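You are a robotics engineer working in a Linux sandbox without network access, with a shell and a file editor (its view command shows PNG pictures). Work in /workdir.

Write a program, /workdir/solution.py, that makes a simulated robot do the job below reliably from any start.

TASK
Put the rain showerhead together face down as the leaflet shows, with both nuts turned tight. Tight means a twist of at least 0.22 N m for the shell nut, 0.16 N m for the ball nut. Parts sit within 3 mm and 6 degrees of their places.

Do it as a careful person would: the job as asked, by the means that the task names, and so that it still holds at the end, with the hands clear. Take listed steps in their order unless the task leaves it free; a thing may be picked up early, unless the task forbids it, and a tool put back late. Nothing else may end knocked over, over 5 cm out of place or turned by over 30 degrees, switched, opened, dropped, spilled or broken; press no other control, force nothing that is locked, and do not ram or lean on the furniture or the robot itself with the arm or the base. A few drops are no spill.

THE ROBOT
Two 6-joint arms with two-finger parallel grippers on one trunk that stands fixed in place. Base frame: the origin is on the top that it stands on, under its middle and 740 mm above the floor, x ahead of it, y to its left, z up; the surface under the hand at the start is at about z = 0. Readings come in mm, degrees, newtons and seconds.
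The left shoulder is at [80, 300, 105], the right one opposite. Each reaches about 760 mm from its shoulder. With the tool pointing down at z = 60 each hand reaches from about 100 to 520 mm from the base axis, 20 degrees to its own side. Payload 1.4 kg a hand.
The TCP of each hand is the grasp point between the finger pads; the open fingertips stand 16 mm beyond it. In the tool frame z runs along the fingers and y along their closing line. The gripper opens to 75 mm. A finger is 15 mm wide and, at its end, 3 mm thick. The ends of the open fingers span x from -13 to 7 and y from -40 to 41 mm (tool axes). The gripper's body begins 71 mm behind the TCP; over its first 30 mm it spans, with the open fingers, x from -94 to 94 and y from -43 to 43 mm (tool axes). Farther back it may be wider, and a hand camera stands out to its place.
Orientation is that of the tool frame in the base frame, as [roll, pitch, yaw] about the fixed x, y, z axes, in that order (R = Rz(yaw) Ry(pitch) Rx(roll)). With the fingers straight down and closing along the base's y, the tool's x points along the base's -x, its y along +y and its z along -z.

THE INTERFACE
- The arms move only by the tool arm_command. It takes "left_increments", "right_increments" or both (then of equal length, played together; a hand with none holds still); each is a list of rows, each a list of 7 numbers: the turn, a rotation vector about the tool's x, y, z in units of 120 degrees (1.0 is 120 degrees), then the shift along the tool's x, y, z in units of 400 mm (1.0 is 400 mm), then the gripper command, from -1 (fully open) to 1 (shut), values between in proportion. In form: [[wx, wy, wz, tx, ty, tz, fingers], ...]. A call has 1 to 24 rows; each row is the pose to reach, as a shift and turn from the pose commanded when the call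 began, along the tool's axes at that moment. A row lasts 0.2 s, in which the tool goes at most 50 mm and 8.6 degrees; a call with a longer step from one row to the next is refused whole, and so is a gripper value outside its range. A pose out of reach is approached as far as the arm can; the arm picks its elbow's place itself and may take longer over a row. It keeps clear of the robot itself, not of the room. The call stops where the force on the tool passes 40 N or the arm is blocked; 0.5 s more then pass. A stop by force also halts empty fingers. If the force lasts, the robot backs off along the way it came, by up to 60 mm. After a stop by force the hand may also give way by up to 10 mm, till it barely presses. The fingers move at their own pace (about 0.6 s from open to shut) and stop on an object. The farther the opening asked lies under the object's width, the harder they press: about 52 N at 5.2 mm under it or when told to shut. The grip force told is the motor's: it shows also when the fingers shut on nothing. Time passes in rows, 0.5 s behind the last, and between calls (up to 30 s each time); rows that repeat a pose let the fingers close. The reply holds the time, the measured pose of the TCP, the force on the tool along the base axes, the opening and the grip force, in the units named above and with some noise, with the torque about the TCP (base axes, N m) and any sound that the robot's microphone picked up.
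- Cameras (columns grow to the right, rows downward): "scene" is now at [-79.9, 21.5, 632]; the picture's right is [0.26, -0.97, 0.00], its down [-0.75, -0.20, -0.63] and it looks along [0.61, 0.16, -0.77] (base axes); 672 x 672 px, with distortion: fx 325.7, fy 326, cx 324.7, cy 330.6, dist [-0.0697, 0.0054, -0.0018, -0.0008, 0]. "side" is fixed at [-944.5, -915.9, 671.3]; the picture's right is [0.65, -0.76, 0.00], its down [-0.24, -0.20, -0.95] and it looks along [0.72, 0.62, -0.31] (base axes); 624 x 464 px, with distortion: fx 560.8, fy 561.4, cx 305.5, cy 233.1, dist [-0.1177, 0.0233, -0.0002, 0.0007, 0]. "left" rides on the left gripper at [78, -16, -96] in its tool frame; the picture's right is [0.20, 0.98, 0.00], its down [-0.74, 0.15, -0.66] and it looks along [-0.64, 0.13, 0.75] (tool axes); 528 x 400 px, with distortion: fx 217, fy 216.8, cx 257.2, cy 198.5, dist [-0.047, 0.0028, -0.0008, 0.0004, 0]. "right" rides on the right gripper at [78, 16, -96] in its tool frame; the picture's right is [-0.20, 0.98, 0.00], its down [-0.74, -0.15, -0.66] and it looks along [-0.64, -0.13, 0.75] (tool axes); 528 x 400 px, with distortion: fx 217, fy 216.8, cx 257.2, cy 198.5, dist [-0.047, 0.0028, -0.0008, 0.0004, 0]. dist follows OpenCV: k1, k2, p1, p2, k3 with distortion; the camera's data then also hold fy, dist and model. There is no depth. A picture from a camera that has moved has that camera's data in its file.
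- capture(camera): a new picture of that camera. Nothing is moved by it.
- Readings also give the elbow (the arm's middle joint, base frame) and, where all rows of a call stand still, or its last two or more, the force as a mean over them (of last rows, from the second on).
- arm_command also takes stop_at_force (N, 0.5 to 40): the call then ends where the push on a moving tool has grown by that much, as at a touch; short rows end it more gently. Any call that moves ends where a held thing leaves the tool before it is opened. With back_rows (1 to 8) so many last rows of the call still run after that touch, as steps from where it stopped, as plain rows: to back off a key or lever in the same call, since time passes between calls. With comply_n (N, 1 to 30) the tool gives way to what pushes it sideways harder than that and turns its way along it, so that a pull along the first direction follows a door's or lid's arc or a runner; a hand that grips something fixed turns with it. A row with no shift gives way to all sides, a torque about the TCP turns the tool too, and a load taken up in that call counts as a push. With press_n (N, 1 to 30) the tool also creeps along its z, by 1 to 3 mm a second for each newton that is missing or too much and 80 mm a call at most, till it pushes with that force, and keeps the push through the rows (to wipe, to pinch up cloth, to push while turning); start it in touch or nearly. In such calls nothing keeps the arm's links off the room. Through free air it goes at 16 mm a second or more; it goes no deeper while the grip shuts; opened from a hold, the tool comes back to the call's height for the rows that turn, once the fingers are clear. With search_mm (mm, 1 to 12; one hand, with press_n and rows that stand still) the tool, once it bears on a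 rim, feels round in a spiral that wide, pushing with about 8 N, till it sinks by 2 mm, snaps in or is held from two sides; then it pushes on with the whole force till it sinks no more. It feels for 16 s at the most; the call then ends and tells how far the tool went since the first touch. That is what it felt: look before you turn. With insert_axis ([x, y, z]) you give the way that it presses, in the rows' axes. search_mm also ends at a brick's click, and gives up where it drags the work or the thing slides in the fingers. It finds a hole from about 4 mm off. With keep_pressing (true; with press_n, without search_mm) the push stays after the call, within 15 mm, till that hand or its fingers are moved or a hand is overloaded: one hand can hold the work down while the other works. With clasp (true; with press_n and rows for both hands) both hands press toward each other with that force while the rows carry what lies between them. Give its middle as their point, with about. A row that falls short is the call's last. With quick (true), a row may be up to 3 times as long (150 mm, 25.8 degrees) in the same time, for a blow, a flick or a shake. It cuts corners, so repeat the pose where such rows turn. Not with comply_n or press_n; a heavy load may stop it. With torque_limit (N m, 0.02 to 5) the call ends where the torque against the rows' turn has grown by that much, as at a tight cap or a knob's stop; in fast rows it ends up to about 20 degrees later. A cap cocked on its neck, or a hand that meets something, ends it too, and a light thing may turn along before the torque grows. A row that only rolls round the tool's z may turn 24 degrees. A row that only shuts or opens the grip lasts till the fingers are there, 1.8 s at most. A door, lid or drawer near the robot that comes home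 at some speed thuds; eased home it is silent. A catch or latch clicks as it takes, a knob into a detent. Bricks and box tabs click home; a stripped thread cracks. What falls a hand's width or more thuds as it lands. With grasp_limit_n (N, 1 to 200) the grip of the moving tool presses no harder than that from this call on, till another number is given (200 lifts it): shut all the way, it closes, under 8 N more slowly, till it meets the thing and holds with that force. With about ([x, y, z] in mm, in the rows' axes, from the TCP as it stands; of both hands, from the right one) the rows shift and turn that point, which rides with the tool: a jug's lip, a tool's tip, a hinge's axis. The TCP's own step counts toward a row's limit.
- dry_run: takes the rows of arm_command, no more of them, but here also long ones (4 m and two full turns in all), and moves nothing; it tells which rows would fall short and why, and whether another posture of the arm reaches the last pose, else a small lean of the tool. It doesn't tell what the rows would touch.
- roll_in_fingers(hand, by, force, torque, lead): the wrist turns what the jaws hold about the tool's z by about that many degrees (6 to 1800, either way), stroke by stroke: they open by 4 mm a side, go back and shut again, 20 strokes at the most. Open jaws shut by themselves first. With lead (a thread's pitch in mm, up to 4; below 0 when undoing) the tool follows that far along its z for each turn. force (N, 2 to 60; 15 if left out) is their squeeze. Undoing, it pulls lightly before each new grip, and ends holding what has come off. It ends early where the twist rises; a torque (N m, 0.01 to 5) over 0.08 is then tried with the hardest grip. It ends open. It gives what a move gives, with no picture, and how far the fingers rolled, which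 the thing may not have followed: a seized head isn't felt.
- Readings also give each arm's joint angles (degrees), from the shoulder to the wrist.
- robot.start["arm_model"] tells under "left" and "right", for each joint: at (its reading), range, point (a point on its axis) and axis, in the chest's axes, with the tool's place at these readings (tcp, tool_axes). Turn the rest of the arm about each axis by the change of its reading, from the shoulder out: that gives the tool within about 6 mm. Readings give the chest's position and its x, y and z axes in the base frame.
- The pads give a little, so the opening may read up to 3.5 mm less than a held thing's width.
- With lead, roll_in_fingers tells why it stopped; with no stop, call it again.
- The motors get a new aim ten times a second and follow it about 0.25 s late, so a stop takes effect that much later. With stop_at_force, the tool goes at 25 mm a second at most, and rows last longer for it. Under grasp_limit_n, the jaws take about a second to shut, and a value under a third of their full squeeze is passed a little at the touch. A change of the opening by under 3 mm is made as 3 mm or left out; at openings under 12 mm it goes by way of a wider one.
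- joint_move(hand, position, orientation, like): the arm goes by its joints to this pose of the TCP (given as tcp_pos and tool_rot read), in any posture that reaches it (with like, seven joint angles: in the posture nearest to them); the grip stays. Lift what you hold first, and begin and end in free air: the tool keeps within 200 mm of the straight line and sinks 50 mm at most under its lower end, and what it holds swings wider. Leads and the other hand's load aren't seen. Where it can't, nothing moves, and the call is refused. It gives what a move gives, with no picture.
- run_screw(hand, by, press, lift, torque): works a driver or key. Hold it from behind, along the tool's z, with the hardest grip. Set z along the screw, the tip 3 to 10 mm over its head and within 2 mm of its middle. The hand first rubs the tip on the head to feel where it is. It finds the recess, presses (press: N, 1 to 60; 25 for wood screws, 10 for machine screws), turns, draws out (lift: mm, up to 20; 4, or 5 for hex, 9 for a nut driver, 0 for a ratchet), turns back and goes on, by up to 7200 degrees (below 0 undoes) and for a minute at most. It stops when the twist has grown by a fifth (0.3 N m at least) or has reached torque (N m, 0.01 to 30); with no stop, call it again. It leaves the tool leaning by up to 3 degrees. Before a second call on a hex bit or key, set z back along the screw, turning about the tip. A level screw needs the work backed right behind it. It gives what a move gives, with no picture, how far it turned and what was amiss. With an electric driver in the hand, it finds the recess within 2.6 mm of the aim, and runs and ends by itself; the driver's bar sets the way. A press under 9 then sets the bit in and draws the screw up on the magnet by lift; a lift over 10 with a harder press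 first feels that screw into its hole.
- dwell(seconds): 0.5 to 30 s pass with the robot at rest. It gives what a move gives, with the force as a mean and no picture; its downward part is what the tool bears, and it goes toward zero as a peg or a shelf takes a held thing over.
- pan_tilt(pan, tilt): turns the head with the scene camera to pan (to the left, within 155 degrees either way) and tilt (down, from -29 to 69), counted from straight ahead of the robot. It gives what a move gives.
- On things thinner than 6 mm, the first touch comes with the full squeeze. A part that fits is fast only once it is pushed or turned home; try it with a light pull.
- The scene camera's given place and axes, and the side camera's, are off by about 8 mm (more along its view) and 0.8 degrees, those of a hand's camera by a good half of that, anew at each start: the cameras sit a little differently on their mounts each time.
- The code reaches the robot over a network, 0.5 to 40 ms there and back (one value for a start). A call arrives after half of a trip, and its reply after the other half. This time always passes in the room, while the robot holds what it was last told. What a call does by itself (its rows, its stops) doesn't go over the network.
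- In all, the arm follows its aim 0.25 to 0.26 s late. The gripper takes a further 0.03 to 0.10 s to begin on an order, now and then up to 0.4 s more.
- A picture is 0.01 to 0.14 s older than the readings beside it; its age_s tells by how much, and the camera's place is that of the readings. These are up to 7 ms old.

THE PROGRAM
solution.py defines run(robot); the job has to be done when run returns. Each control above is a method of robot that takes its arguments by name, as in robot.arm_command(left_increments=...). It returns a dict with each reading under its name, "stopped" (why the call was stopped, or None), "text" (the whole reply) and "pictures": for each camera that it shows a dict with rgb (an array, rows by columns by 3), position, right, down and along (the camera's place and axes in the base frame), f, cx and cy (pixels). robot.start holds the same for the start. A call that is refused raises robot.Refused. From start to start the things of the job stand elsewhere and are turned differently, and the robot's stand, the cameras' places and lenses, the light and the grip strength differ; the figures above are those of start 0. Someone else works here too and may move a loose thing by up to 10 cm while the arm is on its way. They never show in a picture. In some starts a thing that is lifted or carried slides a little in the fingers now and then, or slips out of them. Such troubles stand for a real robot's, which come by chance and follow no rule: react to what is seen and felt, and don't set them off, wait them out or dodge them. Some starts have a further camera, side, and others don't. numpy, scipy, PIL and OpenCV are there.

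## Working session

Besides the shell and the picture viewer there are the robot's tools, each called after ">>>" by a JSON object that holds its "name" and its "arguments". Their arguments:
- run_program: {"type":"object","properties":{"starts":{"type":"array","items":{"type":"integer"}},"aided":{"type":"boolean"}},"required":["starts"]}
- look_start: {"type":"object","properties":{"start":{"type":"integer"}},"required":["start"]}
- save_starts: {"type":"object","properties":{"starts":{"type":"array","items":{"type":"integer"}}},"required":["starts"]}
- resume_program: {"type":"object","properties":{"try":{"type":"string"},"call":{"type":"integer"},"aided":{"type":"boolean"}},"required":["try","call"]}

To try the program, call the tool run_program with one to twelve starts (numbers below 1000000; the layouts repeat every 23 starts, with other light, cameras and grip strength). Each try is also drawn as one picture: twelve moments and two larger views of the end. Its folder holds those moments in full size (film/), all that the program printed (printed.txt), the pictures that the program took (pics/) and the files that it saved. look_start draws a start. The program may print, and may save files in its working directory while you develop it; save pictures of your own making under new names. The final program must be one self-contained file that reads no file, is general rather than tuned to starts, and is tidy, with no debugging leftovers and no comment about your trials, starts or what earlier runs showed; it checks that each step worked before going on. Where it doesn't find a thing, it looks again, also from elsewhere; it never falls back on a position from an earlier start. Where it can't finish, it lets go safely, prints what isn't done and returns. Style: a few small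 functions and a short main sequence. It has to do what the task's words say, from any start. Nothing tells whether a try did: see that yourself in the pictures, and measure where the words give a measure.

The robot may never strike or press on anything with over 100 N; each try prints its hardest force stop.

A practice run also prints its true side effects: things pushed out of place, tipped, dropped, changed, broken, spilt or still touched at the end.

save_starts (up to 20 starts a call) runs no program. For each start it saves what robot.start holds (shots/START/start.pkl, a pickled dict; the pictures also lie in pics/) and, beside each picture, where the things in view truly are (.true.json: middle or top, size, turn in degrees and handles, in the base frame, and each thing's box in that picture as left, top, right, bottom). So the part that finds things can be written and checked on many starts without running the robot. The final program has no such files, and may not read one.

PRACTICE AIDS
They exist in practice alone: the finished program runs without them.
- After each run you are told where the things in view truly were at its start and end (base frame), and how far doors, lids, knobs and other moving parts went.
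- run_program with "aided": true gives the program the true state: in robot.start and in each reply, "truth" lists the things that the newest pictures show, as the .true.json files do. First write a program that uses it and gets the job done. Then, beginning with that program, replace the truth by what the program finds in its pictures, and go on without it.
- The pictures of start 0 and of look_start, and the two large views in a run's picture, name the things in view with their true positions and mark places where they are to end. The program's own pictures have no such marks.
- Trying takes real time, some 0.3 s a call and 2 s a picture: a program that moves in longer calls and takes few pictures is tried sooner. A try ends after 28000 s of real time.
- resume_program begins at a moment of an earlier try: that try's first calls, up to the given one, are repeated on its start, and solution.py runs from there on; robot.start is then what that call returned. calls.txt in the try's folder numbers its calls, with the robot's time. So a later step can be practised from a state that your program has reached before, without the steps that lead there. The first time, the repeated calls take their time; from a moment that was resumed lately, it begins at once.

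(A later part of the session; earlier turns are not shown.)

```bash
cd /workdir; cat src/g_handling.py
```

```text
from f_survey import *

# ---------------------------------------------------------------- handling

# How a part is held: its width there, the height of the fingertips, the force,
# how much wider the fingers open for it, and how far beside its axis they close.
Grip = namedtuple("Grip", "width height force play beside", defaults=(20, 0))
GRIPS = {
    "face plate": Grip(26, 56, 45), "jet ring": Grip(48, 3, 8), "nozzle pad": Grip(12.5, 10.5, 6),
    "spreader disc": Grip(39.7, 5.5, 30), "stem seal": Grip(7, 3.9, 10, 10, 15.4), "back shell": Grip(42, 25, 40),
    "shell nut": Grip(42, 3.5, 50), "flow limiter": Grip(18, 6, 15), "ball seat": Grip(25.8, 2, 10),
    "ball joint": Grip(20.6, 23, 25), "ball nut": Grip(35, 12, 50), "inlet strainer": Grip(19, 9.5, 15),
}
SOFTNESS = {"jet ring": 0.0058, "nozzle pad": 0.009}    # share of the width for each newton
Grasp = namedtuple("Grasp", "cost facing lean arm")
LEANS = (15, 25, 0, 35, 42, 47, 55, -10, -20)    # the first suits best


def other_arm(arm):
    return next(each for each in arm.world.arms if each is not arm)


def awkwardness(arm, T, gap=None, ignore=()):
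    """How near the pose is to the joints' ends or to other things; over 100 it won't do."""
    q = arm.joints_to(T)
    spare = min(spare_travel(q), (q[2] - 12) / 6)
    if spare < 1:
        return 1000 - spare
    room = arm.room(q, gap, [*ignore, *arm.world.arms])
    return 3 * max(8 - spare, 0) + 3 * max(10 - room, 0) + 100 * (room < 0) + abs(q[5]) / 10 + abs(q[4]) / 5


def grasp_pose(part, facing, lean):
    """The tool pose that holds a part, and the point of the tool that lies on its axis."""
    grip = GRIPS[part.name]
    if part.fallen:
        point, pinch = np.maximum(apply(part.pose(), UP * (grip.height + 2)), [-ANY, -ANY, 9]), TIP - 4 * UP
        return pointing(point, facing, lean) @ pose(-pinch), pinch
    pinch = TIP + [lean / 12, grip.beside, 0]
    height = grip.height + (5.7 - abs(pinch[0])) * np.sin(np.radians(abs(lean)))
    T = pointing(apply(part.pose(), UP * height), facing, lean) @ pose(-pinch)
    return raised(T, grip.beside * slope_across(part, T)), pinch


def slope_across(part, T):
    """How steeply a cocked part falls along the closing line of a tool pose."""
    return part.pose()[:3, 2] @ T[:3, 1]


def choose_grasp(part, leans, later):
    """The grasp that suits best, both here and, as later(arm, held) rates it, where the part goes."""
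    world, gap, grasps = part.world, GRIPS[part.name].width + GRIPS[part.name].play, []
    for arm in world.arms:
        way = part.position() - arm.base
        twists = np.arange(-105, 106, 15) + part.fallen * wrap(bearing(part.pose()[:3, 2]) - bearing(way), 15)
        for lean, twist in product(leans, twists) if part.position()[1] * arm.inward < 120 else ():
            T = grasp_pose(part, bearing(way) + twist, lean)[0]
            cost = abs(lean - leans[0]) / 2 + norm(way) / 40 + 30 * (norm(way) > 330 + 4 * lean)
            cost += 15 * sum(norm(difference(T, other)) < 25 for other in world.failed_grasps)
            cost += awkwardness(arm, T, gap, world.assembly() if part.parent else [part])
            slope = slope_across(part, T) - norm(part.pose()[:2, 2]) * bool(GRIPS[part.name].beside)
            cost += abs(slope) * (1000 if part.fallen else 120)
            grasps.append((Grasp(cost, bearing(way) + twist, lean, arm), T))
    best = Grasp(200 + 50 * part.fallen, 0, 0, None)
    for grasp, T in sorted(grasps, key=lambda each: each[0].cost):
        if grasp.cost < best.cost:
            arm = grasp.arm
            cost = grasp.cost + later(arm, inverse(T) @ part.pose())
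            if cost < best.cost and any(arm.clears_body(eased(*stops)) for stops in arm.routes(arm.joints_to(T), 60)):
                best = grasp._replace(cost=cost)
    return best


def landmarks(part):
    """The things near a part by which a camera gets its bearings."""
    if part.parent or part is part.world.plate:
        return [each for each in part.world.assembly() if each is not part]
    others = [each for each in part.world.parts if each.known and each.parent is None and each is not part]
    return sorted(others, key=lambda each: norm(each.position() - part.position()))[:4]


def jostled(world, distance):
    world.plate.loosen([distance, distance, 0, 0, 0, min(distance, 10)])


def sight(arm, part):
    """Finds the part, or what it bears, in the hand's newest picture, about where it is thought to be."""
    world = arm.world
    borne = [each for each in world.done if each.parent is part]
    for slack in (3, 9):
        part.stir(slack, slack / 5, slack / 9, 12)
        if world.observe(arm.picture, arm.camera, [part, *borne]) or part.fallen:    # that one was just examined
            return
    if not borne:
        raise part.doubted("not where it was")
    jostled(world, 35)
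    raise Trouble("the work is not where it was")


def hover(arm, T, part):
    arm.travel(arm.pose_at(arm.lifted(arm.joints_to(T), part.position()[2] + part.shape.height + 45)))


def examine(part, laid, first=True):
    """Looks from two sides at how a part lies, and again if in doubt. If it was laid down, its axis points about that way."""
    def evidence(found):
        return (found.agreement - found.surprise / 150 - 0.4) * len(found.marks) if found and found.colour > 0.5 else 0

    poses, across = lies(part, part.position()), np.zeros(3)
    weights = np.array([6 * (T is poses[0]) + 15 * (T[:2, 2] @ laid[:2] - norm(laid[:2])) for T in poses])
    for _ in range(2):
        part.forget()
        part.reset(poses[0], np.zeros(6))
        _, facing, lean, arm = choose_grasp(part, LEANS, lambda arm, held: 60 * abs(held[1, :3] @ across))
        if not arm:
            raise part.doubted("out of reach")
        view = grasp_pose(part, facing, lean)[0]
        rest(other_arm(arm))
        part.known, arm.fingers, across = True, -1.0, view[:3, 1]
        hover(arm, view, part)
        arm.look(*landmarks(part) * int(arm.q[2] > 55))
        finds = [try_at(arm, part, T, 5) for T in poses]
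        weights += [evidence(found) for found in finds]
    best = weights.argmax()
    if weights[best] < (-10 if first else 10) or not finds[best]:
        raise part.doubted("not where it was")
    adopt(arm, part, poses[best], finds[best])
    if first and weights[best] < 16:
        examine(part, laid, first=False)
    part.upset = part.fallen


def close_on(arm, part, facing, lean):
    T, pinch = grasp_pose(part, facing, lean)
    left = -ANY
    for attempt in range(6):
        if left < 0:
            arm.poise(T, pinch, 6, 0.8)
        left = arm.dip(raised(T, -0.5), pinch)
        if abs(left) < 1.8 + 0.3 * attempt:
            break
    arm.shut(GRIPS[part.name].force)
    if not grips(arm, part):
        raise Trouble(f"the fingers did not close on the {part.name}")


def grips(arm, part):
    return max(GRIPS[part.name].width - 8, 2) < arm.gap < GRIPS[part.name].width + 1.5


def take_hold(part, grasp):
    _, facing, lean, arm = grasp
    grip = GRIPS[part.name]
    rest(other_arm(arm))
    T = grasp_pose(part, facing, lean)[0]
    arm.world.failed_grasps.append(T)
    part.upset = True
    hover(arm, T, part)
    arm.open()
    arm.look(*landmarks(part) * int(arm.q[2] > 55))
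    sight(arm, part)
    arm.fingers = 1 - (grip.width + grip.play) / 37.5
    arm.poise(*grasp_pose(part, facing, lean), 6, 5)
    arm.look()
    sight(arm, part)
    close_on(arm, part, facing, lean)
    arm.world.failed_grasps.pop()
    part.attach(arm)
    arm.load = part
    part.loosen([1, 1, 0.5, 2, 2, 2])
    part.squash = SOFTNESS.get(part.name, 0) * max(arm.squeeze, 2.2 * (grip.width - arm.gap) - 1.3)
    is_centred(arm, part)
    return arm


def pick(part, grasp):
    arm = take_hold(part, grasp)
    arm.follow(eased(arm.q, arm.lifted(arm.q, arm.T[2, 3] + 35)))
    arm.look()
    check_load(arm)
    return arm


def is_centred(arm, part):
    """Takes in that the fingers have brought the part in line with them and midway between them."""
    axis = part.T[:3, 2]
    part.T = pose(TIP, turn(np.degrees(np.cross(axis, unit(axis * [1, 0, 1]))))) @ pose(-TIP) @ part.T
    grip, across = GRIPS[part.name], part.T[1, :3]
    contact = UP * (grip.height + 3)
    slope = np.r_[across, np.radians(np.cross(contact, across))] / 0.4
    arm.world.learn(part, arm, part.T, np.outer(slope, slope), -slope * (apply(part.T, contact)[1] - grip.beside) / 0.4)


def check_load(arm):
    """Finds in the hand's newest picture how the part sits in the fingers, in which it may have slid."""
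    part, world = arm.load, arm.world
    if not grips(arm, part):
        raise Trouble(f"the {part.name} is not in the hand")
    motions, best, to_beat = carried(inverse(part.T) @ pose(0.7 * TIP)).T, None, 0
    for slack, swings, needed in ((0.3, [0], 0), (2, [0], 0.5), (5, range(-30, 31, 10), 0.62)):
        for motion in (motions[0], motions[2], 2 * motions[4]):
            part.loosen_along(motion * slack)
        found = world.match(arm.picture, arm.camera, part, np.outer(swings, motions[4]))
        if found and found.good and found.agreement > max(needed, to_beat) and found.surprise < 10 and len(found.marks) > 4 * slack:
            best, to_beat = found, found.agreement + 0.08 + 5 / len(found.marks)
        if best is found if best else slack < 5:
            spread = world.spread.copy()
        if not found or to_beat > 0.85:
            break
    world.spread = spread
    if best:
        world.learn(part, arm.camera, best.T, best.information, best.tug)


def overhang(arm):
    """How far the held part reaches below the fingertips."""
    return apply(inverse(arm.load.T), FINGER)[:, 2].min()


def let_go(arm, parent=None):
    part, arm.load = arm.load, None
    part.attach(parent)
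    part.squash = 0.0
    part.loosen([1, 1, 1.5, 2, 2, 2])
    arm.open(GRIPS[part.name].width + 0.7 * GRIPS[part.name].play)


def holding(arm, T):
    """The tool pose that has the held part at T, and the point of the tool under the part's middle."""
    return T @ inverse(arm.load.T), arm.load.T[:3, 3]


def best_stance(arm, part, held, place):
    """The cost and the pose in which a part, held like this, is best set down at a place.

    One that has fallen over is left to tip the last degrees by itself: onto its foot, or else ready for another grasp.
    """
    stances, angles = [], (0, 12, 90, 104) if part.fallen else (0,)
    for angle, direction, spin in product(angles, range(-180, 180, 20), (90, -90)[:len(angles)]):
        T = part.shape.resting(place, angle, bearing(arm.base - place) + direction) @ upright(0, spin - bearing(held[1]))
        if angle < 90 or abs(direction) <= 100:
            cost = awkwardness(arm, T @ inverse(held), GRIPS[part.name].width + 15, [part])
            stances.append((cost + 100 * (part.fallen and cost > 100) + angle + abs(direction) / 5 * (angle >= 90), T))
    return min(stances, key=lambda each: each[0])


def set_down(arm, place):
    part = arm.load
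    T = best_stance(arm, part, part.T, place)[1]
    arm.travel(holding(arm, raised(T, 25))[0])
    arm.look()
    check_load(arm)
    arm.poise(*holding(arm, T), 6, 5)
    arm.dip(*holding(arm, T), beyond=2)
    let_go(arm)
    arm.rise(part.shape.height + 45)
    if not part.fallen:
        part.assume(None, part.shape.resting(part.position(), 0, bearing(part.T[:3, 0])), [ANY, ANY, 0.1, 0.05, 0.05, ANY])
        arm.look()
        sight(arm, part)
        part.upset = False


def free_spot(arm, part):
    """The cost and the place of a spot on the table that is free, handy and out of the way."""
    world, radius = arm.world, part.shape.radius
    places = np.array([arm.base + heading(swing) * reach for reach in range(200, 400, 15) for swing in range(-100, 101, 3)])
    room, reaches = np.minimum(clearance(world, places, [part]) - radius, norm(places) - 190), norm(places - arm.base)
    if part is not world.plate:
        room = np.minimum(room, norm(places - WORK_SPOT) - 95 - radius)
    outside = world.beyond_table(places) + radius - 30
    ample, unhandy = (95, np.abs(reaches - 330) / 3) if part.fallen else (55, np.abs(reaches - 280) / 8)
    costs = np.maximum(ample - room, 0) + 1000 * (room < 12) + 2 * np.maximum(outside, 0) + unhandy + norm(places - part.position()) / 60
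    return costs.min(), places[costs.argmin()]


def drag_nearer(part):
    """Draws a part that is too far for a grasp toward an arm, with the shut fingers pressed on its top.

    A wide part is hooked by its bore. A narrow one would tip that way, so it is pressed on its far rim.
    """
    world, wide = part.world, part.shape.radius > 60
    arm = min(world.arms, key=lambda arm: norm(part.position() - arm.base))
    way = part.position() - arm.base
    beyond = unit(way) * (-5 if wide else part.shape.profile[:, 0].max() + 4)

    def touching(lean, roll):
        top = apply(part.pose(), UP * (part.shape.height - 3 * wide)) + beyond
        return pointing(top, bearing(way), lean) @ upright(0, roll) @ pose(-TIP)

    def cost(lean, roll, pull):
        shifts = np.outer([0, 0.25, 0.5, 0.75, 1], pull)
        scraping = max(part.shape.radius + 15 - clearance(world, part.position() + shifts[1:], [part]).min(), 0)
        return max(awkwardness(arm, pose(shift) @ touching(lean, roll), 0, [part]) for shift in shifts) + lean / 2 + 2 * scraping

    pulls = [heading(bearing(way) + aside) * -np.clip(norm(way) - 625, 60, 160) for aside in (0, 12, -12, 25, -25)]
    *stance, pull = min(product(range(45, 80 if wide else 70, 5), (-90, 90), pulls), key=lambda each: cost(*each))
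    if cost(*stance, pull) > 500:
        raise Trouble(f"the {part.name} is out of reach")
    rest(other_arm(arm))
    rest(arm)
    arm.shut(20)
    hover(arm, touching(*stance), part)
    arm.look()
    sight(arm, part)
    T = touching(*stance)
    arm.poise(T, TIP, 10, 2)
    arm.dip(T, TIP, beyond=1)
    arm.bear_down([arm.q, *[arm.joints_to(pose(pull * share) @ T) for share in np.linspace(0, 1, 20) ** 1.5]], 4)
    arm.relax()
    arm.rise(part.shape.height + 45)
    rest(arm)
    part.forget()
    part.upset |= not wide
    search(world)


def move(part, spots):
    """Moves a part on the table; spots gives each arm's cost and place for it."""
    def later(arm, held):
        return spots[arm][0] + best_stance(arm, part, held, spots[arm][1])[0]

    grasp = choose_grasp(part, LEANS + (-30, -36) * part.fallen, later)
    if not grasp.arm:
        raise Trouble(f"the {part.name} is out of reach")
    set_down(pick(part, grasp), spots[grasp.arm][1])


def put_aside(part):
    move(part, {arm: free_spot(arm, part) for arm in part.world.arms})


def make_ready(part):
    """Makes sure that a part on the table is within reach and has not fallen over."""
    laid = UP
    for _ in range(7):
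        if not part.known:
            raise Trouble(f"the {part.name} is nowhere to be seen")
        if min(norm(part.position() - base) for base in BASES.values()) > 675:
            drag_nearer(part)
        elif part.upset and part.name in TILTS and not part.parent:
            examine(part, laid)
            if part.fallen:
                put_aside(part)
                laid = part.pose()[:3, 2]
        else:
            return
    raise Trouble(f"the {part.name} can't be got hold of")
```

```bash
cd /workdir; cat src/h_assembly.py
```

```text
from g_handling import *

# ---------------------------------------------------------------- assembly

# The height of a part's underside where it meets its place, where it is let go and where it is home,
# the part that it is centred on there, how far from the axis that is, and a nut's torque.
Step = namedtuple("Step", "name mouth release seat host beside torque", defaults=("face plate", 0, 0))
STEPS = [
    Step("jet ring", 76, 6.5, 3),
    *[Step("nozzle pad", 9, 3, 3, beside=48)] * 6,
    Step("spreader disc", 75, 11.5, 11.5),
    Step("stem seal", 76, 74, 26),
    Step("back shell", 55.5, 13.5, 13.5),
    Step("shell nut", 76, 54.5, 48.5, torque=0.22),
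    Step("flow limiter", 76, 68, 68),
    Step("ball seat", 80, 76, 76, "flow limiter"),
    Step("ball joint", 86, 82, 82, "ball seat"),
    Step("ball nut", 121, 72, 67, "ball joint", torque=0.16),
    Step("inlet strainer", 121, 113, 113, "ball joint"),
]


def place_at(world, step, turned, height):
    """The pose of a step's part with its underside at that height."""
    T = world.plate.pose() @ upright(UP * height, turned) @ pose([step.beside, 0, 0])
    host = next(part for part in world.parts if part.name == step.host)
    if host is not world.plate and height > step.mouth - 30:
        T[:2, 3] = apply(host.pose(), UP * host.shape.height)[:2]
    return T


def free_turns(world, step):
    if step.beside:
        taken = [bearing(part.T[:3, 3]) for part in world.done if part.name == step.name]
        return [turned for turned in range(0, 360, 60) if all(abs(wrap(turned - other)) > 30 for other in taken)]
    return range(0, 360, SHAPES[step.name].period or 20)


def placing_cost(arm, part, held, step, turned):
    """How awkward it is to bring a part, held like this, to its place. Beside the stem, hand and view have to clear it."""
    world, costs = arm.world, []
    view = [(30, 6 * arm.inward, -20, 14), (50, 10 * arm.inward, -50, 10)]
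    balls = np.vstack([gripper_balls(12, arm.inward), gripper_balls(26, arm.inward), view])
    for height in (step.mouth + 15, step.seat):
        T = place_at(world, step, turned, height) @ inverse(held)
        centres = apply(inverse(world.plate.pose()) @ T, balls[:, :3])
        overlap = np.maximum(balls[:, 3] + 5 - np.maximum(norm(centres[:, :2]) - 13, centres[:, 2] - 76), 0) * bool(step.beside)
        costs.append(awkwardness(arm, T, 30, [part, *world.assembly()]) + 15 * overlap[:-2].max() + 2 * overlap[-2:].max())
    return max(costs)


def best_turn(arm, part, held, step):
    """The cost and the turn on the plate at which a part, held like this, is best brought to its place."""
    return min((placing_cost(arm, part, held, step, turned), turned) for turned in free_turns(arm.world, step))


def fetch(part, step):
    """Takes the part in a grasp that suits its place, by way of a handier spot if need be; gives the arm."""
    for limit in (75, 100, 130):
        grasp = choose_grasp(part, (15, 25, 0, 35, -10), lambda arm, held: best_turn(arm, part, held, step)[0])
        if grasp.cost < limit:
            return pick(part, grasp)
        put_aside(part)
    raise Trouble(f"there is no way to hold the {part.name}")


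def watch(helper, height):
    """Points the idle hand's camera, past its open fingers, at the work and at what the other hand holds to it."""
    world, held = helper.world, other_arm(helper).load
    centre = world.plate.position() * [1, 1, 0]
    points = apply(held.pose(), held.shape.points) if held else circle(22, height)[:, :3] + centre

    def view(distance, direction):
        eye = centre - heading(direction * helper.inward) * distance + UP * (128 + 0.4 * height)
        T = pointing(eye, (direction - 36) * helper.inward, 38) @ pose(-helper.camera.T[:3, 3])
        cramped = 10 * max(25 - helper.room(helper.joints_to(T), 75), 0) + awkwardness(helper, T, 75)
        return distance + cramped - 200 * world.in_sight(points, eye).mean(), T

    helper.fingers = -1.0
    helper.travel(min((view(*each) for each in product(range(220, 381, 20), (70, 85, 100, 115))), key=lambda each: each[0])[1])


def look_at_work(arm, distance=0.3):
    """Looks with both hands at the work, which may have shifted about that far, and at what is held to it."""
    world, held = arm.world, [arm.load] * bool(arm.load)
    jostled(world, distance)
    seen = arm.look(world.plate, *world.done)
    if held:
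        check_load(arm)
    if set(other_arm(arm).look(world.plate, *world.done, *held)) - set(held):
        return
    if seen:
        other_arm(arm).regain_bearings(world.plate, *world.done)
    elif distance < 5.5:
        look_at_work(arm, 8)
    else:
        jostled(world, 35)
        raise Trouble("the work is not where it was")


def insert(arm, step, turned):
    """Brings the held part to the mouth of its place and a little way in."""
    world, part = arm.world, arm.load
    depth, hover = min(step.mouth - step.release, 7), 6 if step.beside else 4
    enough = max(0.4 * depth, 1.15)
    for attempt in range(7):
        if attempt and arm.gap < 20 and overhang(arm) < enough:
            raise Trouble(f"the {part.name} sits too high in the fingers")
        if placing_cost(arm, part, part.T, step, turned) > 140:
            raise Trouble(f"the {part.name} has turned in the fingers")
        arm.poise(*holding(arm, place_at(world, step, turned, step.mouth)), hover, 3)
        look_at_work(arm)
        aside = pose(heading(144 * attempt) * 0.8 * (attempt > 1))
        T, point = holding(arm, aside @ place_at(world, step, turned, step.mouth))
        arm.poise(T, point, hover, 0.25)
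        felt = -arm.dip(T, point, beyond=depth + 2)
        if felt < 0.6 * depth:
            felt = -arm.press(T, point, 6)
        part.loosen([0.3, 0.3, 0.5, 1.5, 1.5, 1])
        look_at_work(arm, 0.7)
        T = part.seen_from(world.plate)[0]
        if felt > enough and step.mouth - T[2, 3] > 0.6 * depth - 1.2 and tilt(T) < 8:
            return
    raise Trouble(f"the {part.name} would not go in")


def slide_home(arm, step, turned):
    """Takes the held part down to where it is let go."""
    def at(height):
        return holding(arm, place_at(arm.world, step, turned, height))

    if arm.height_over(*at(step.release)) > 18:
        arm.straight(at(step.release + 11)[0], 8, free=False)
        look_at_work(arm, 1.5)
    for force in (7, 11, 15):
        if arm.height_over(*at(step.release)) > 1:
            arm.straight(at(step.release)[0], 5, free=False)
        if arm.press(*at(step.release), force) < 1.5:
            return
        arm.load.loosen([0.3, 0.3, 0.5, 1, 1, 1])
        look_at_work(arm, 1.5)


def nearest_place(step, T, height):
    """Counted from the plate: the step's place that is nearest to T, at that height."""
    turned = bearing(T[:3, 0])
    return upright(UP * height, turned - wrap(turned, 60)) @ pose([step.beside, 0, 0])


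def misfit(part, step):
    """How far the part is beside its place, how far over its seat and how far askew."""
    T = part.seen_from(part.world.plate)[0]
    place = nearest_place(step, T, step.seat)
    return norm((T - place)[:2, 3]), (T - place)[2, 3], norm(difference(place, T)[3:]) if part.shape.period else tilt(T)


def has_entered(part, step):
    beside, above, _ = misfit(part, step)
    return part.known and beside < 3.5 and tilt(part.pose()) < 15 and above < step.mouth - step.seat - (step.name != "stem seal")


def is_home(part, step):
    beside, above, askew = misfit(part, step)
    return part.known and beside < 3 and abs(above) < 2.2 and askew < 5.5


def is_stuck(part, step):
    """Whether a part has stopped short of its seat, or of the height from which it is pushed or screwed there."""
    if step.torque or step.name == "stem seal":
        return misfit(part, step)[1] > step.release - step.seat + 2.2
    return not is_home(part, step)


def resting_places(world, step):
    """Counted from the plate: where a step's part may be, at home or stuck on its way, level or cocked."""
    shape, turns = SHAPES[step.name], free_turns(world, step) if step.beside else [0]
    for height, turned in product(np.arange(step.seat, step.mouth + 2, 3), turns):
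        level = nearest_place(step, upright(0, turned), height)
        yield level
        for angle, count, lowest in ((9, 4, step.seat + 5), (24, 8, max(step.mouth - 9, step.seat + 5))):
            for k in range(count if height > lowest and not shape.period else 0):
                yield level @ pose(shape.middle, turn(heading(360 * k / count) * angle)) @ pose(-shape.middle)


def foot_shows(arm):
    """From 0 to 1: how well the hand's newest picture shows the brass foot of the stem."""
    T = arm.world.plate.seen_from(arm.camera)[0]
    foot = apply(T @ upright(0, bearing(inverse(T)[:3, 3])), circle(13, 6.5, span=90)[:, :3])
    return arm.picture.likeness("brass", arm.picture.project(foot)[None]).mean()


def find_in_place(part, step):
    """Looks in the hands' newest pictures for the part: where it was let go, at its place and on the way there."""
    world = part.world

    def fits(T):
        sigmas = np.array([0.6, 0.6, 0.8, 1.5, 1.5, 16 if part.shape.period == 60 else 1.5])
        part.reset(T, sigmas * (1 + tilt(T) / 12), world.plate)
        return [(arm, found) for arm in world.arms for found in [world.match(arm.picture, arm.camera, part)] if found]

    def merit(T):
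        finds = [found for _, found in fits(T)]
        agreeing = sum(found.good * (found.agreement - found.surprise / 150) * len(found.marks) for found in finds)
        return agreeing / (10 + sum(len(found.marks) for found in finds)) - tilt(T) / 250

    places = [*resting_places(world, step), *[part.T] * (part.known and part.parent is world.plate)]
    if part.name == "jet ring" and sum(map(foot_shows, world.arms)) > 0.8:    # its empty recess looks much like it
        places = [T for T in places if T[2, 3] > step.seat + 10]
    part.known = True
    best = max(places, key=merit)
    if merit(best) < 0.43:
        part.forget()
        raise Trouble(f"the {part.name} is not at its place")
    for arm, found in fits(best):
        if found.good:
            world.learn(part, arm.camera, found.T, found.information, found.tug)


def inspect(arm, part, step):
    """Backs off from a part on the plate and sees where it has come to rest."""
    arm.rise(part.position()[2] + part.shape.height + 35)
    look_at_work(arm, 1.5)
    find_in_place(part, step)


def put_on(part, step):
    world = part.world
    arm = fetch(part, step)
    turned = best_turn(arm, part, part.T, step)[1]
    arm.travel(holding(arm, place_at(world, step, turned, max(step.mouth + 15, 30 if step.beside else 90)))[0])
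    watch(other_arm(arm), step.mouth)
    world.plate.loosen([0, 0, 0, 0, 0, 12 * (len(world.done) < 2)])
    look_at_work(arm, 1)
    insert(arm, step, turned)
    if step.mouth - step.release > 2:
        slide_home(arm, step, turned)
    let_go(arm, world.plate)
    inspect(arm, part, step)


def ease_home(part, step):
    """Takes hold again of a part that has stuck on its way, and brings it down."""
    grasp = choose_grasp(part, (15, 25, 0), lambda arm, held: 0)
    if not grasp.arm:
        raise Trouble(f"the {part.name} is out of reach")
    arm = take_hold(part, grasp)
    watch(other_arm(arm), step.mouth)
    look_at_work(arm, 1.5)
    slide_home(arm, step, bearing(nearest_place(step, part.seen_from(part.world.plate)[0], 0)[:3, 0]))
    let_go(arm, part.world.plate)
    inspect(arm, part, step)


def over_stem(arm, twist, height):
    """The tool pose that points straight down the stem, with the fingertips at that height."""
    centre = arm.world.plate.position() * [1, 1, 0]
    return pointing(centre + UP * height, bearing(centre - arm.base) + twist) @ pose(-TIP)


def come_over_stem(world, gap, twist, height):
    """Brings the nearer hand over the stem, with the fingers that far apart, and gives it."""
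    arm = min(world.arms, key=lambda arm: norm((arm.position() - world.plate.position())[:2]))
    rest(other_arm(arm))
    arm.rise(height + 15)
    arm.fingers = 1 - gap / 37.5
    arm.travel(over_stem(arm, twist, height))
    return arm


def push_seal(seal, step):
    """Pushes the tight seal down the stem with a fingertip on either side."""
    arm = come_over_stem(seal.world, 29, 0, 95)
    watch(other_arm(arm), step.mouth)
    for force in (22, 30):
        look_at_work(arm, 1)
        arm.poise(over_stem(arm, 0, seal.T[2, 3] + 8), TIP, 5, 0.5)
        T = over_stem(arm, 0, step.seat + 8)
        arm.straight(T, 5, free=False)
        left = arm.press(T, TIP, force)
        seal.reset(pose(UP * (step.seat + max(left, 0))), [0.3, 0.3, 2, 3, 3, 0], seal.parent)
        if left < 1:
            break
    arm.open(50)
    inspect(arm, seal, step)


def turning(arm, twist, height):
    """The joint angles on the way round the stem to that twist."""
    start = wrap(bearing(-arm.pose()[:3, 0]) - bearing(arm.world.plate.position() - arm.base))
    return [arm.joints_to(over_stem(arm, each, height)) for each in np.linspace(start, twist, int(abs(twist - start) / 10) + 2)]


def wring(arm, twist, height, force):
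    """Turns the hand round the stem while it presses down; gives the torque that it meets."""
    path = turning(arm, twist, height)
    arm.bear_down(path, force)
    return (path[-1] - arm.q)[5] * STIFFNESS[5] - WRIST_DRAG


def screw(nut, step):
    """Turns the nut home and tight, stroke by stroke. Pressed on the table, the work holds against it."""
    world, grip, torques = nut.world, GRIPS[nut.name], [0]
    arm = come_over_stem(world, grip.width + grip.play, 0, step.mouth + 10)
    for force in [12] * 9 + [20] * 3:
        arm.follow(turning(arm, 100, max(nut.T[2, 3] + grip.height + 7, apply(arm.pose(), TIP)[2])))
        jostled(world, 2.5)
        if not arm.look(nut, *world.done):
            raise Trouble(f"the {nut.name} is out of sight")
        close_on(arm, nut, bearing(world.plate.position() - arm.base) + 100, 0)
        for twist in (35, -30, -100):
            if min(torques[-2:]) < step.torque:
                torques.append(wring(arm, twist, nut.T[2, 3] + grip.height, force))
        arm.relax()
        arm.open(grip.width + grip.play)
        nut.reset(pose(UP * max(nut.T[2, 3] - 0.7, step.seat)), [0.2, 0.2, 0.7, 0.5, 0.5, 0], world.plate)
        if min(torques[-2:]) >= step.torque:
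            arm.rise(step.mouth + 30)
            arm.follow(turning(arm, 0, step.mouth + 15))
            watch(other_arm(arm), step.mouth)
            jostled(world, 5)
            return inspect(arm, nut, step)
    raise Trouble(f"the {nut.name} does not get tight")


def next_part(world, step):
    return min((part for part in world.parts if part.name == step.name and part not in world.done),
               key=lambda part: (not part.known, norm(part.position() - WORK_SPOT)))


def fit(part, step):
    world = part.world
    make_ready(part)
    if not has_entered(part, step):
        put_on(part, step)
    elif is_stuck(part, step):
        ease_home(part, step)
    if has_entered(part, step) and not is_stuck(part, step):
        if part.name == "stem seal":
            push_seal(part, step)
        elif step.torque:
            screw(part, step)
    if not is_home(part, step):
        raise Trouble(f"the {part.name} does not sit right")
    seat = upright(UP * step.seat, bearing(part.T[:3, 0])) @ pose([step.beside, 0, 0])
    part.assume(world.plate, seat, [0.4, 0.4 + step.beside, 0.3, 0.5, 0.5, ANY])
    world.done.append(part)
    if part.name == "back shell":
        world.plate.shape = face_plate(covered=True)


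def set_up(world):
    """Clears the work spot and brings the face plate there."""
    plate = world.plate
    make_ready(plate)
    if norm(plate.position() - WORK_SPOT) > (55 if world.done else 30) and not any("nut" in part.name for part in world.assembly()):
        for part in world.parts[1:]:
            if not part.parent and norm(part.position() - WORK_SPOT) < 95 + part.shape.radius:
                make_ready(part)
                put_aside(part)
        move(plate, {arm: (0, WORK_SPOT) for arm in world.arms})


def empty_hand(arm, step):
    """Leaves what the hand holds on its place or on the table, and withdraws."""
    world = arm.world
    if arm.load and not grips(arm, arm.load):
        arm.load.forget()
        arm.load = None
    if arm.load and arm.load.name == step.name and has_entered(arm.load, step):
        let_go(arm, world.plate)
    if not arm.load:
        arm.open(arm.gap + 12)
    arm.rise(160 if norm((arm.position() - world.plate.position())[:2]) < 80 else 70)
    if arm.load:
        set_down(arm, free_spot(arm, arm.load)[1])
    rest(arm)


def empty_hands(world, step):
    """Gives whether both hands are empty and clear. One that can't get away tries again after the other."""
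    waiting = sorted(world.arms, key=lambda arm: bool(arm.load))
    for arm in waiting * 3:
        with suppress(Trouble):
            if arm in waiting:
                empty_hand(arm, step)
                waiting.remove(arm)
    return not waiting


def recover(world, step):
    """Empties both hands and finds whatever has gone astray."""
    if not empty_hands(world, step):
        raise Trouble("the hands are not clear")
    if world.done:
        world.head.pan(0)
        world.head.look(max(world.assembly(), key=lambda part: part.shape.radius + min(part.position()[2], 20)))
    scan_from_head(world)
    lost = [part for part in world.assembly() + world.missing()
            if part.name == step.name and part not in world.done and norm((part.position() - world.plate.position())[:2]) < 100]
    if lost and world.plate.known and norm(world.plate.position() - WORK_SPOT) < 80:
        for arm in world.arms:
            watch(arm, step.mouth)
        with suppress(Trouble):
            look_at_work(arm, 2)
            find_in_place(lost[0], step)
    search(world)


def carry_out(world, step):
    for attempt in range(9):
        try:
            if attempt:
                recover(world, step)
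            if world.table is None:
                survey(world)
            set_up(world)
            fit(next_part(world, step), step)
            return True
        except (Trouble, world.head.robot.Refused) as trouble:
            print(f"{step.name}: {trouble}")
    return False


def run(robot):
    world = World()
    world.head = Head(world, robot)
    world.arms = [Arm(world, robot, hand) for hand in BASES]
    for index, step in enumerate(STEPS):
        if not carry_out(world, step):
            print("Not fitted:", ", ".join(step.name for step in STEPS[index:]))
            break
    if not empty_hands(world, step):
        print("The hands are not clear.")
```

```bash
cd /workdir; cat dev/jetx.py; cat dev/h.py; cat dev/build.py; cat dev/full.py
```

```text
"practice: jet ring insertions with several grips"
from h import *
S=module(); globals().update({k:v for k,v in vars(S).items() if k[0]!='_' and k!='run'})
def run(robot):
    r=hook(S,robot); w=G.w=World(); w.head=Head(w,r); w.arms=[Arm(w,r,h) for h in BASES]; seed=int(os.getcwd().split('start')[-1].split('/')[-1]); step=STEPS[0]
    for k in range(3):
        try:
            if k: S.recover(w,step)
            if w.table is None: S.survey(w)
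            set_up(w); break
        except Trouble: pass
    shut=S.Arm.shut; M={}
    def sh(a,f):
        if M.get('gap') and f==8: a.open(M['gap']); a.play([a.aim]); say('shut',a,M['gap'],'[1]',a.gap,a.squeeze)
        else: shut(a,M.get('force',f) if f==8 else f)
    S.Arm.shut=sh; cl=S.check_load
    def ck(a):
        if a.load.name=='jet ring': a.load.squash=.0058*max(2.2*(48-a.gap)-1.3,0)
        cl(a)
    S.check_load=ck; cg=S.choose_grasp
    S.choose_grasp=lambda p,leans,later: cg(p,M.get('leans',leans),later)
    modes=[dict(gap=46.4),dict(gap=45.6),dict(leans=(35,25)),dict(force=3)]; part=next_part(w,step); bad=False
    for k in range(12):
        M.clear(); M.update(modes[(k+seed)%4])
        try:
            if bad: S.recover(w,step); set_up(w)
            bad=True; say('MODE',str(M)); arm=S.fetch(part,step); turned=best_turn(arm,part,part.T,step)[1]
            arm.travel(holding(arm,place_at(w,step,turned,91))[0]); S.watch(other_arm(arm),76); S.look_at_work(arm,1)
            S.insert(arm,step,turned); arm.straight(holding(arm,place_at(w,step,turned,17.5))[0],8,free=False); S.look_at_work(arm,1.5)
            say('RESULT',str(M),cmp(part),arm.gap)
            arm.straight(holding(arm,place_at(w,step,turned,92))[0],8,free=False); S.look_at_work(arm,2); rest(other_arm(arm))
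            S.set_down(arm,free_spot(arm,part)[1]); bad=False
        except Trouble as e: say('TROUBLE',str(M),str(e))
        except Exception: say(traceback.format_exc())
    S.empty_hands(w,step)
"dev harness: tracing, truth comparison, checkpoints"
import os; os.environ['OMP_NUM_THREADS']=os.environ['OPENBLAS_NUM_THREADS']='1'
import sys,pickle,time,glob,traceback,types,numpy as np,cv2
sys.path[:0]=['/workdir/dev']
from rec import Rec
cv2.setNumThreads(1)
np.set_printoptions(precision=1,suppress=True,linewidth=200)
def source():
    import re
    return '\n'.join(re.sub(r'^from [a-z]_\w+ import \*\n','',open(f).read(),flags=re.M) for f in sorted(glob.glob('/workdir/src/?_*.py')))
def module(text=None):
    S=types.ModuleType('S'); sys.modules['S']=S; text=text or source(); f=os.path.abspath('S.py') if 'runs' in os.getcwd() else '/tmp/S.py'
    open(f,'w').write(text); exec(compile(text,f,'exec'),S.__dict__); return S
G=types.SimpleNamespace(depth=0,r=None,f=None,clock=0,truth={})
def say(*a):
    print(f'{G.r.n:4d}{G.clock:5.0f} '+' '*G.depth+' '.join(map(short,a)),file=G.f,flush=True)
def short(a):
    if isinstance(a,np.ndarray): return str(a[:3,3] if a.shape==(4,4) else a if a.size<10 else '..')
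    if isinstance(a,float): return f'{a:.2f}'
    if hasattr(a,'mouth'): return a.name.replace(' ','_')
    if isinstance(a,(tuple,list)): return '('+','.join(map(short,a[:5]))+')'
    if hasattr(a,'hand'): return a.hand[0].upper()
    if hasattr(a,'name') and isinstance(a.name,str): return a.name.replace(' ','_')
    return str(a) if isinstance(a,(str,int,bool,type(None),np.bool_,np.integer)) else '.'
def trace(owner,name,before=False,extra=None):
    fn=getattr(owner,name,None)
    if fn is None: return
    def w(*a,**k):
        if before: say('>'+name,*a,*k.values())
        G.depth+=1; n=G.r.n
        try: r=fn(*a,**k)
        except Exception as e:
            G.depth-=1
            if not getattr(e,'told',0): say('!'+name,repr(e)); e.told=1
            raise
        G.depth-=1
        if not before or r is not None or extra: say(name,*([] if before else [*a,*k.values()]),'=',r,f'[{G.r.n-n}]',*(extra(*a,**k) if extra else []))
        return r
    setattr(owner,name,w)
def true(part):
    T=[t for t in G.r.truth or [] if t['name']==part.name]
    if not T: return None
    c=part.pose()[:3]@np.r_[part.shape.middle,1]; return min(T,key=lambda t:np.linalg.norm(c-t['centre']))
def cmp(part):
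    t=true(part); c=part.pose()[:3]@np.r_[part.shape.middle,1]; tilt=np.degrees(np.arccos(min(1,part.pose()[2,2])))
    return f"{part.name}: est {c} tilt {tilt:.1f}"+(f" true {np.array(t['centre']).astype(int)} y{t['yaw']:.0f} t{t['tilt']}" if t else '')
def rel(part):
    t,p=true(part),true(part.world.plate)
    if not(t and p): return 'no truth'
    return f"TRUE r {np.linalg.norm(np.subtract(t['centre'],p['centre'])[:2]):.1f} z {t['foot_top_z']} y{t['yaw']:.0f} t{t['tilt']} plate {p['centre'][:2]} y{p['yaw']:.0f}"
def hook(S,robot):
    r=G.r=Rec(robot); G.f=open('trace.txt','w'); G.S=S
    call=S.Arm.call
    def c(s,control,**k):
        G.reply=rep=call(s,control,**k); G.clock=rep['clock']
        for l in rep['text'].split('\n'):
            if not l.startswith(('left_','right_','clock','chest','head','left joints','right joints','stops so far')): say('TEXT',l)
        return rep
    S.Arm.call=c
    follow=S.Arm.follow
    def fo(s,path,free=True,**k):
        q0,a0=s.q,s.aim; res=follow(s,path,free,**k)
        r.note('move',dict(hand=s.hand,q0=q0,a0=a0,path=np.array(path),aim=s.aim,q=s.q,free=free,load=s.load and s.load.name)); return res
    S.Arm.follow=fo
    match=S.World.match; G.ms=[]
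    def m(s,pic,cam,part,*a,**k):
        f=match(s,pic,cam,part,*a,**k)
        if f: G.ms.append((part,f))
        return f
    S.World.match=m
    observe=S.World.observe
    def o(s,pic,cam,parts,*a,**k):
        G.ms=[]; seen=observe(s,pic,cam,parts,*a,**k)
        if parts: say('look',cam.parent if hasattr(cam.parent,'hand') else 'S',*[f"{'' if p in seen else '#'}{p.name.split()[0][:2]}{p.name.split()[1][:4]}:{f.agreement:.2f}/{f.surprise:.0f}"+(f'/c{f.colour:.1f}' if f.colour<.8 else '') for p,f in G.ms])
        r.note('seen',[(p.name,p in seen,f.T,f.marks.astype(np.float32),f.agreement) for p,f in G.ms]); return seen
    S.World.observe=o
    trace(S.Arm,'poise',extra=lambda s,T,p,*a,**k:[s.wrist_correction(T,p)[1]])
    trace(S.Arm,'dip',extra=lambda s,T,p,*a,**k:[s.wrist_correction(T,p)[1],np.array(G.reply[s.hand+'_wrist_force']),cmp(s.load) if s.load else ''])
    trace(S.Arm,'press',extra=lambda s,T,p,*a,**k:[s.wrist_correction(T,p)[1],cmp(s.load) if s.load else ''])
    trace(S.Arm,'shut',extra=lambda s,f:[s.gap,G.reply[s.hand+'_gripper_force']])
    trace(S.Arm,'travel',extra=lambda s,T:[s.position()-T[:3,3]])
    for n in 'take_hold ease_home set_down insert slide_home push_seal fit screw move survey search drag_nearer recover inspect examine'.split(): trace(S,n,True)
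    for n in 'choose_grasp'.split(): trace(S,n)
    trace(S,'find_in_place',extra=lambda p,s:[S.misfit(p,s),rel(p)])
    trace(S,'wring',extra=lambda a,*_:['Mz',G.reply[a.hand+'_moment'][2],'tip',S.apply(a.pose(),S.TIP),a.gap,rel(a.world.assembly()[-1])])
    cl=S.check_load
    def ck(arm):
        G.ms=[]; T=arm.load.T; cl(arm); say('load',*[f"{'' if f.good else '#'}{f.agreement:.2f}/{f.surprise:.0f}/{len(f.marks)}" for p,f in G.ms],S.difference(T,arm.load.T))
        r.note('seen',[(p.name,f.good,f.T,f.marks.astype(np.float32),f.agreement) for p,f in G.ms[-1:]])
    S.check_load=ck
    forget=S.Part.forget
    def fg(p):
        if sys._getframe(1).f_code.co_name in('doubted','find_in_place'): say('FORGET',cmp(p)); checkpoint(p.world,'dump',True)
        forget(p)
    S.Part.forget=fg
    trace(S,'watch',extra=lambda a,h:[a.camera.position()-a.world.plate.position()])
    adopt=S.adopt
    def ad(eye,p,T,f):
        adopt(eye,p,T,f); L=sys._getframe(1).f_locals
        if 'weights' in L: say('LIES',cmp(p),*[f"t{S.tilt(L['poses'][i]):.0f}d{S.bearing(L['poses'][i][:3,2]):.0f}:{L['weights'][i]:.0f}" for i in np.argsort(-L['weights'])[:6]])
    S.adopt=ad
    disc=S.discover
    def d(eye,*a,**k):
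        m=eye.world.missing(); disc(eye,*a,**k); r.note('cam',eye.camera.pose())
        for p in m:
            if p.known: say('FOUND',cmp(p))
    S.discover=d
    return r
def checkpoint(world,tag='',pics=False):
    class P(pickle.Pickler):
        def persistent_id(s,o): return 'robot' if o is G.r else 'none' if isinstance(o,G.S.Picture) and not pics else ('shape',[k for k,v in G.S.SHAPES.items() if v is o][0]) if isinstance(o,G.S.Shape) and any(v is o for v in G.S.SHAPES.values()) else None
    P(open(f'{"dump" if pics else "ck"}_{G.r.n}.pkl','wb')).dump(world); say('CHECKPOINT',G.r.n,tag)
def restore(f):
    class U(pickle.Unpickler):
        def persistent_load(s,i): return G.r if i=='robot' else None if i=='none' else sys.modules['S'].SHAPES[i[1]]
    if G.r: G.r.n=int(f.split('_')[-1][:-4])
    return U(open(f,'rb')).load()
def aided_world(S,r):
    w=S.World(); arms=[S.Arm(w,r,h) for h in S.BASES]; T=list(r.truth)
    def more():
        for t in r.truth:
            if not any(u['name']==t['name'] and (t['name']!='nozzle pad' or S.norm(np.subtract(u['centre'],t['centre']))<40) for u in T): T.append(t)
    for a in arms: a.set_aim(a.q-[0,4,0,0,0,0]); S.calibrate_mount(a); more()
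    for a in arms: S.rest(a); a.look(); more()
    for t in T:
        p=S.Part(w,t['name']); p.known=True; w.parts.append(p); p.reset(S.upright(np.array(t['centre'])*[1,1,0],t['yaw']),[1,1,.1,.05,.05,2])
        if t['name']=='face plate': w.plate=p
    for a in arms:
        for az,tw,lean,rad in ((40,-40,5,230),(25,50,20,260),(-15,20,0,230),(10,-50,20,280)):
            a.travel(S.pointing(a.base+S.heading(az*a.inward)*rad+S.UP*140,(az+tw)*a.inward,lean))
            a.look(*sorted([p for p in w.parts if S.norm(p.position()-a.camera.position())<480],key=lambda p:(p.shape.colour in(None,'black'),S.norm(p.position()-a.camera.position()))))
        S.rest(a); say(a,a.errors[0],a.parent.T[:3,3]-a.base)
    return w
def refresh(part):
    t=[t for t in G.r.truth if t['name']==part.name]
    if t and np.linalg.norm(np.subtract(t[0]['centre'][:2],part.position()[:2]))>15: part.reset(G.S.upright(np.array(t[0]['centre'])*[1,1,0],t[0]['yaw']),[1,1,.1,.05,.05,2]); say('refreshed',part)
"writes the self-contained solution.py; with 'full' the traced one"
import sys,re
sys.path.insert(0,'/workdir/dev')
if sys.argv[1:]: text=f"import sys; sys.path.insert(0,'/workdir/dev')\nfrom {sys.argv[1]} import run\n"
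else:
    from h import source
    text=source()
open('/workdir/solution.py','w').write(text)
"whole job with tracing; dev/ck.txt names a checkpoint to go on from"
from h import *
S=module()
def run(robot):
    r=hook(S,robot); ck=open('/workdir/dev/ck.txt').read().strip(); co=S.carry_out; t0=time.time()
    def c(w,step):
        G.w=w; checkpoint(w,step.name); return co(w,step)
    S.carry_out=c
    try:
        if ck:
            ck,*n=ck.split(); w=restore('/workdir/runs/'+ck)
            for step in S.STEPS[len(w.done):][:int(n[0]) if n else 99]:
                if not c(w,step): break
        else: S.run(r)
        r.pan_tilt(pan=0,tilt=60); r.capture(camera='scene')
    except Exception: say(traceback.format_exc())
    for p in G.w.parts[1:] if hasattr(G,'w') else []: say('END',p,p in G.w.done,rel(p))
    say('TIME real',time.time()-t0,'cpu',time.process_time())
```

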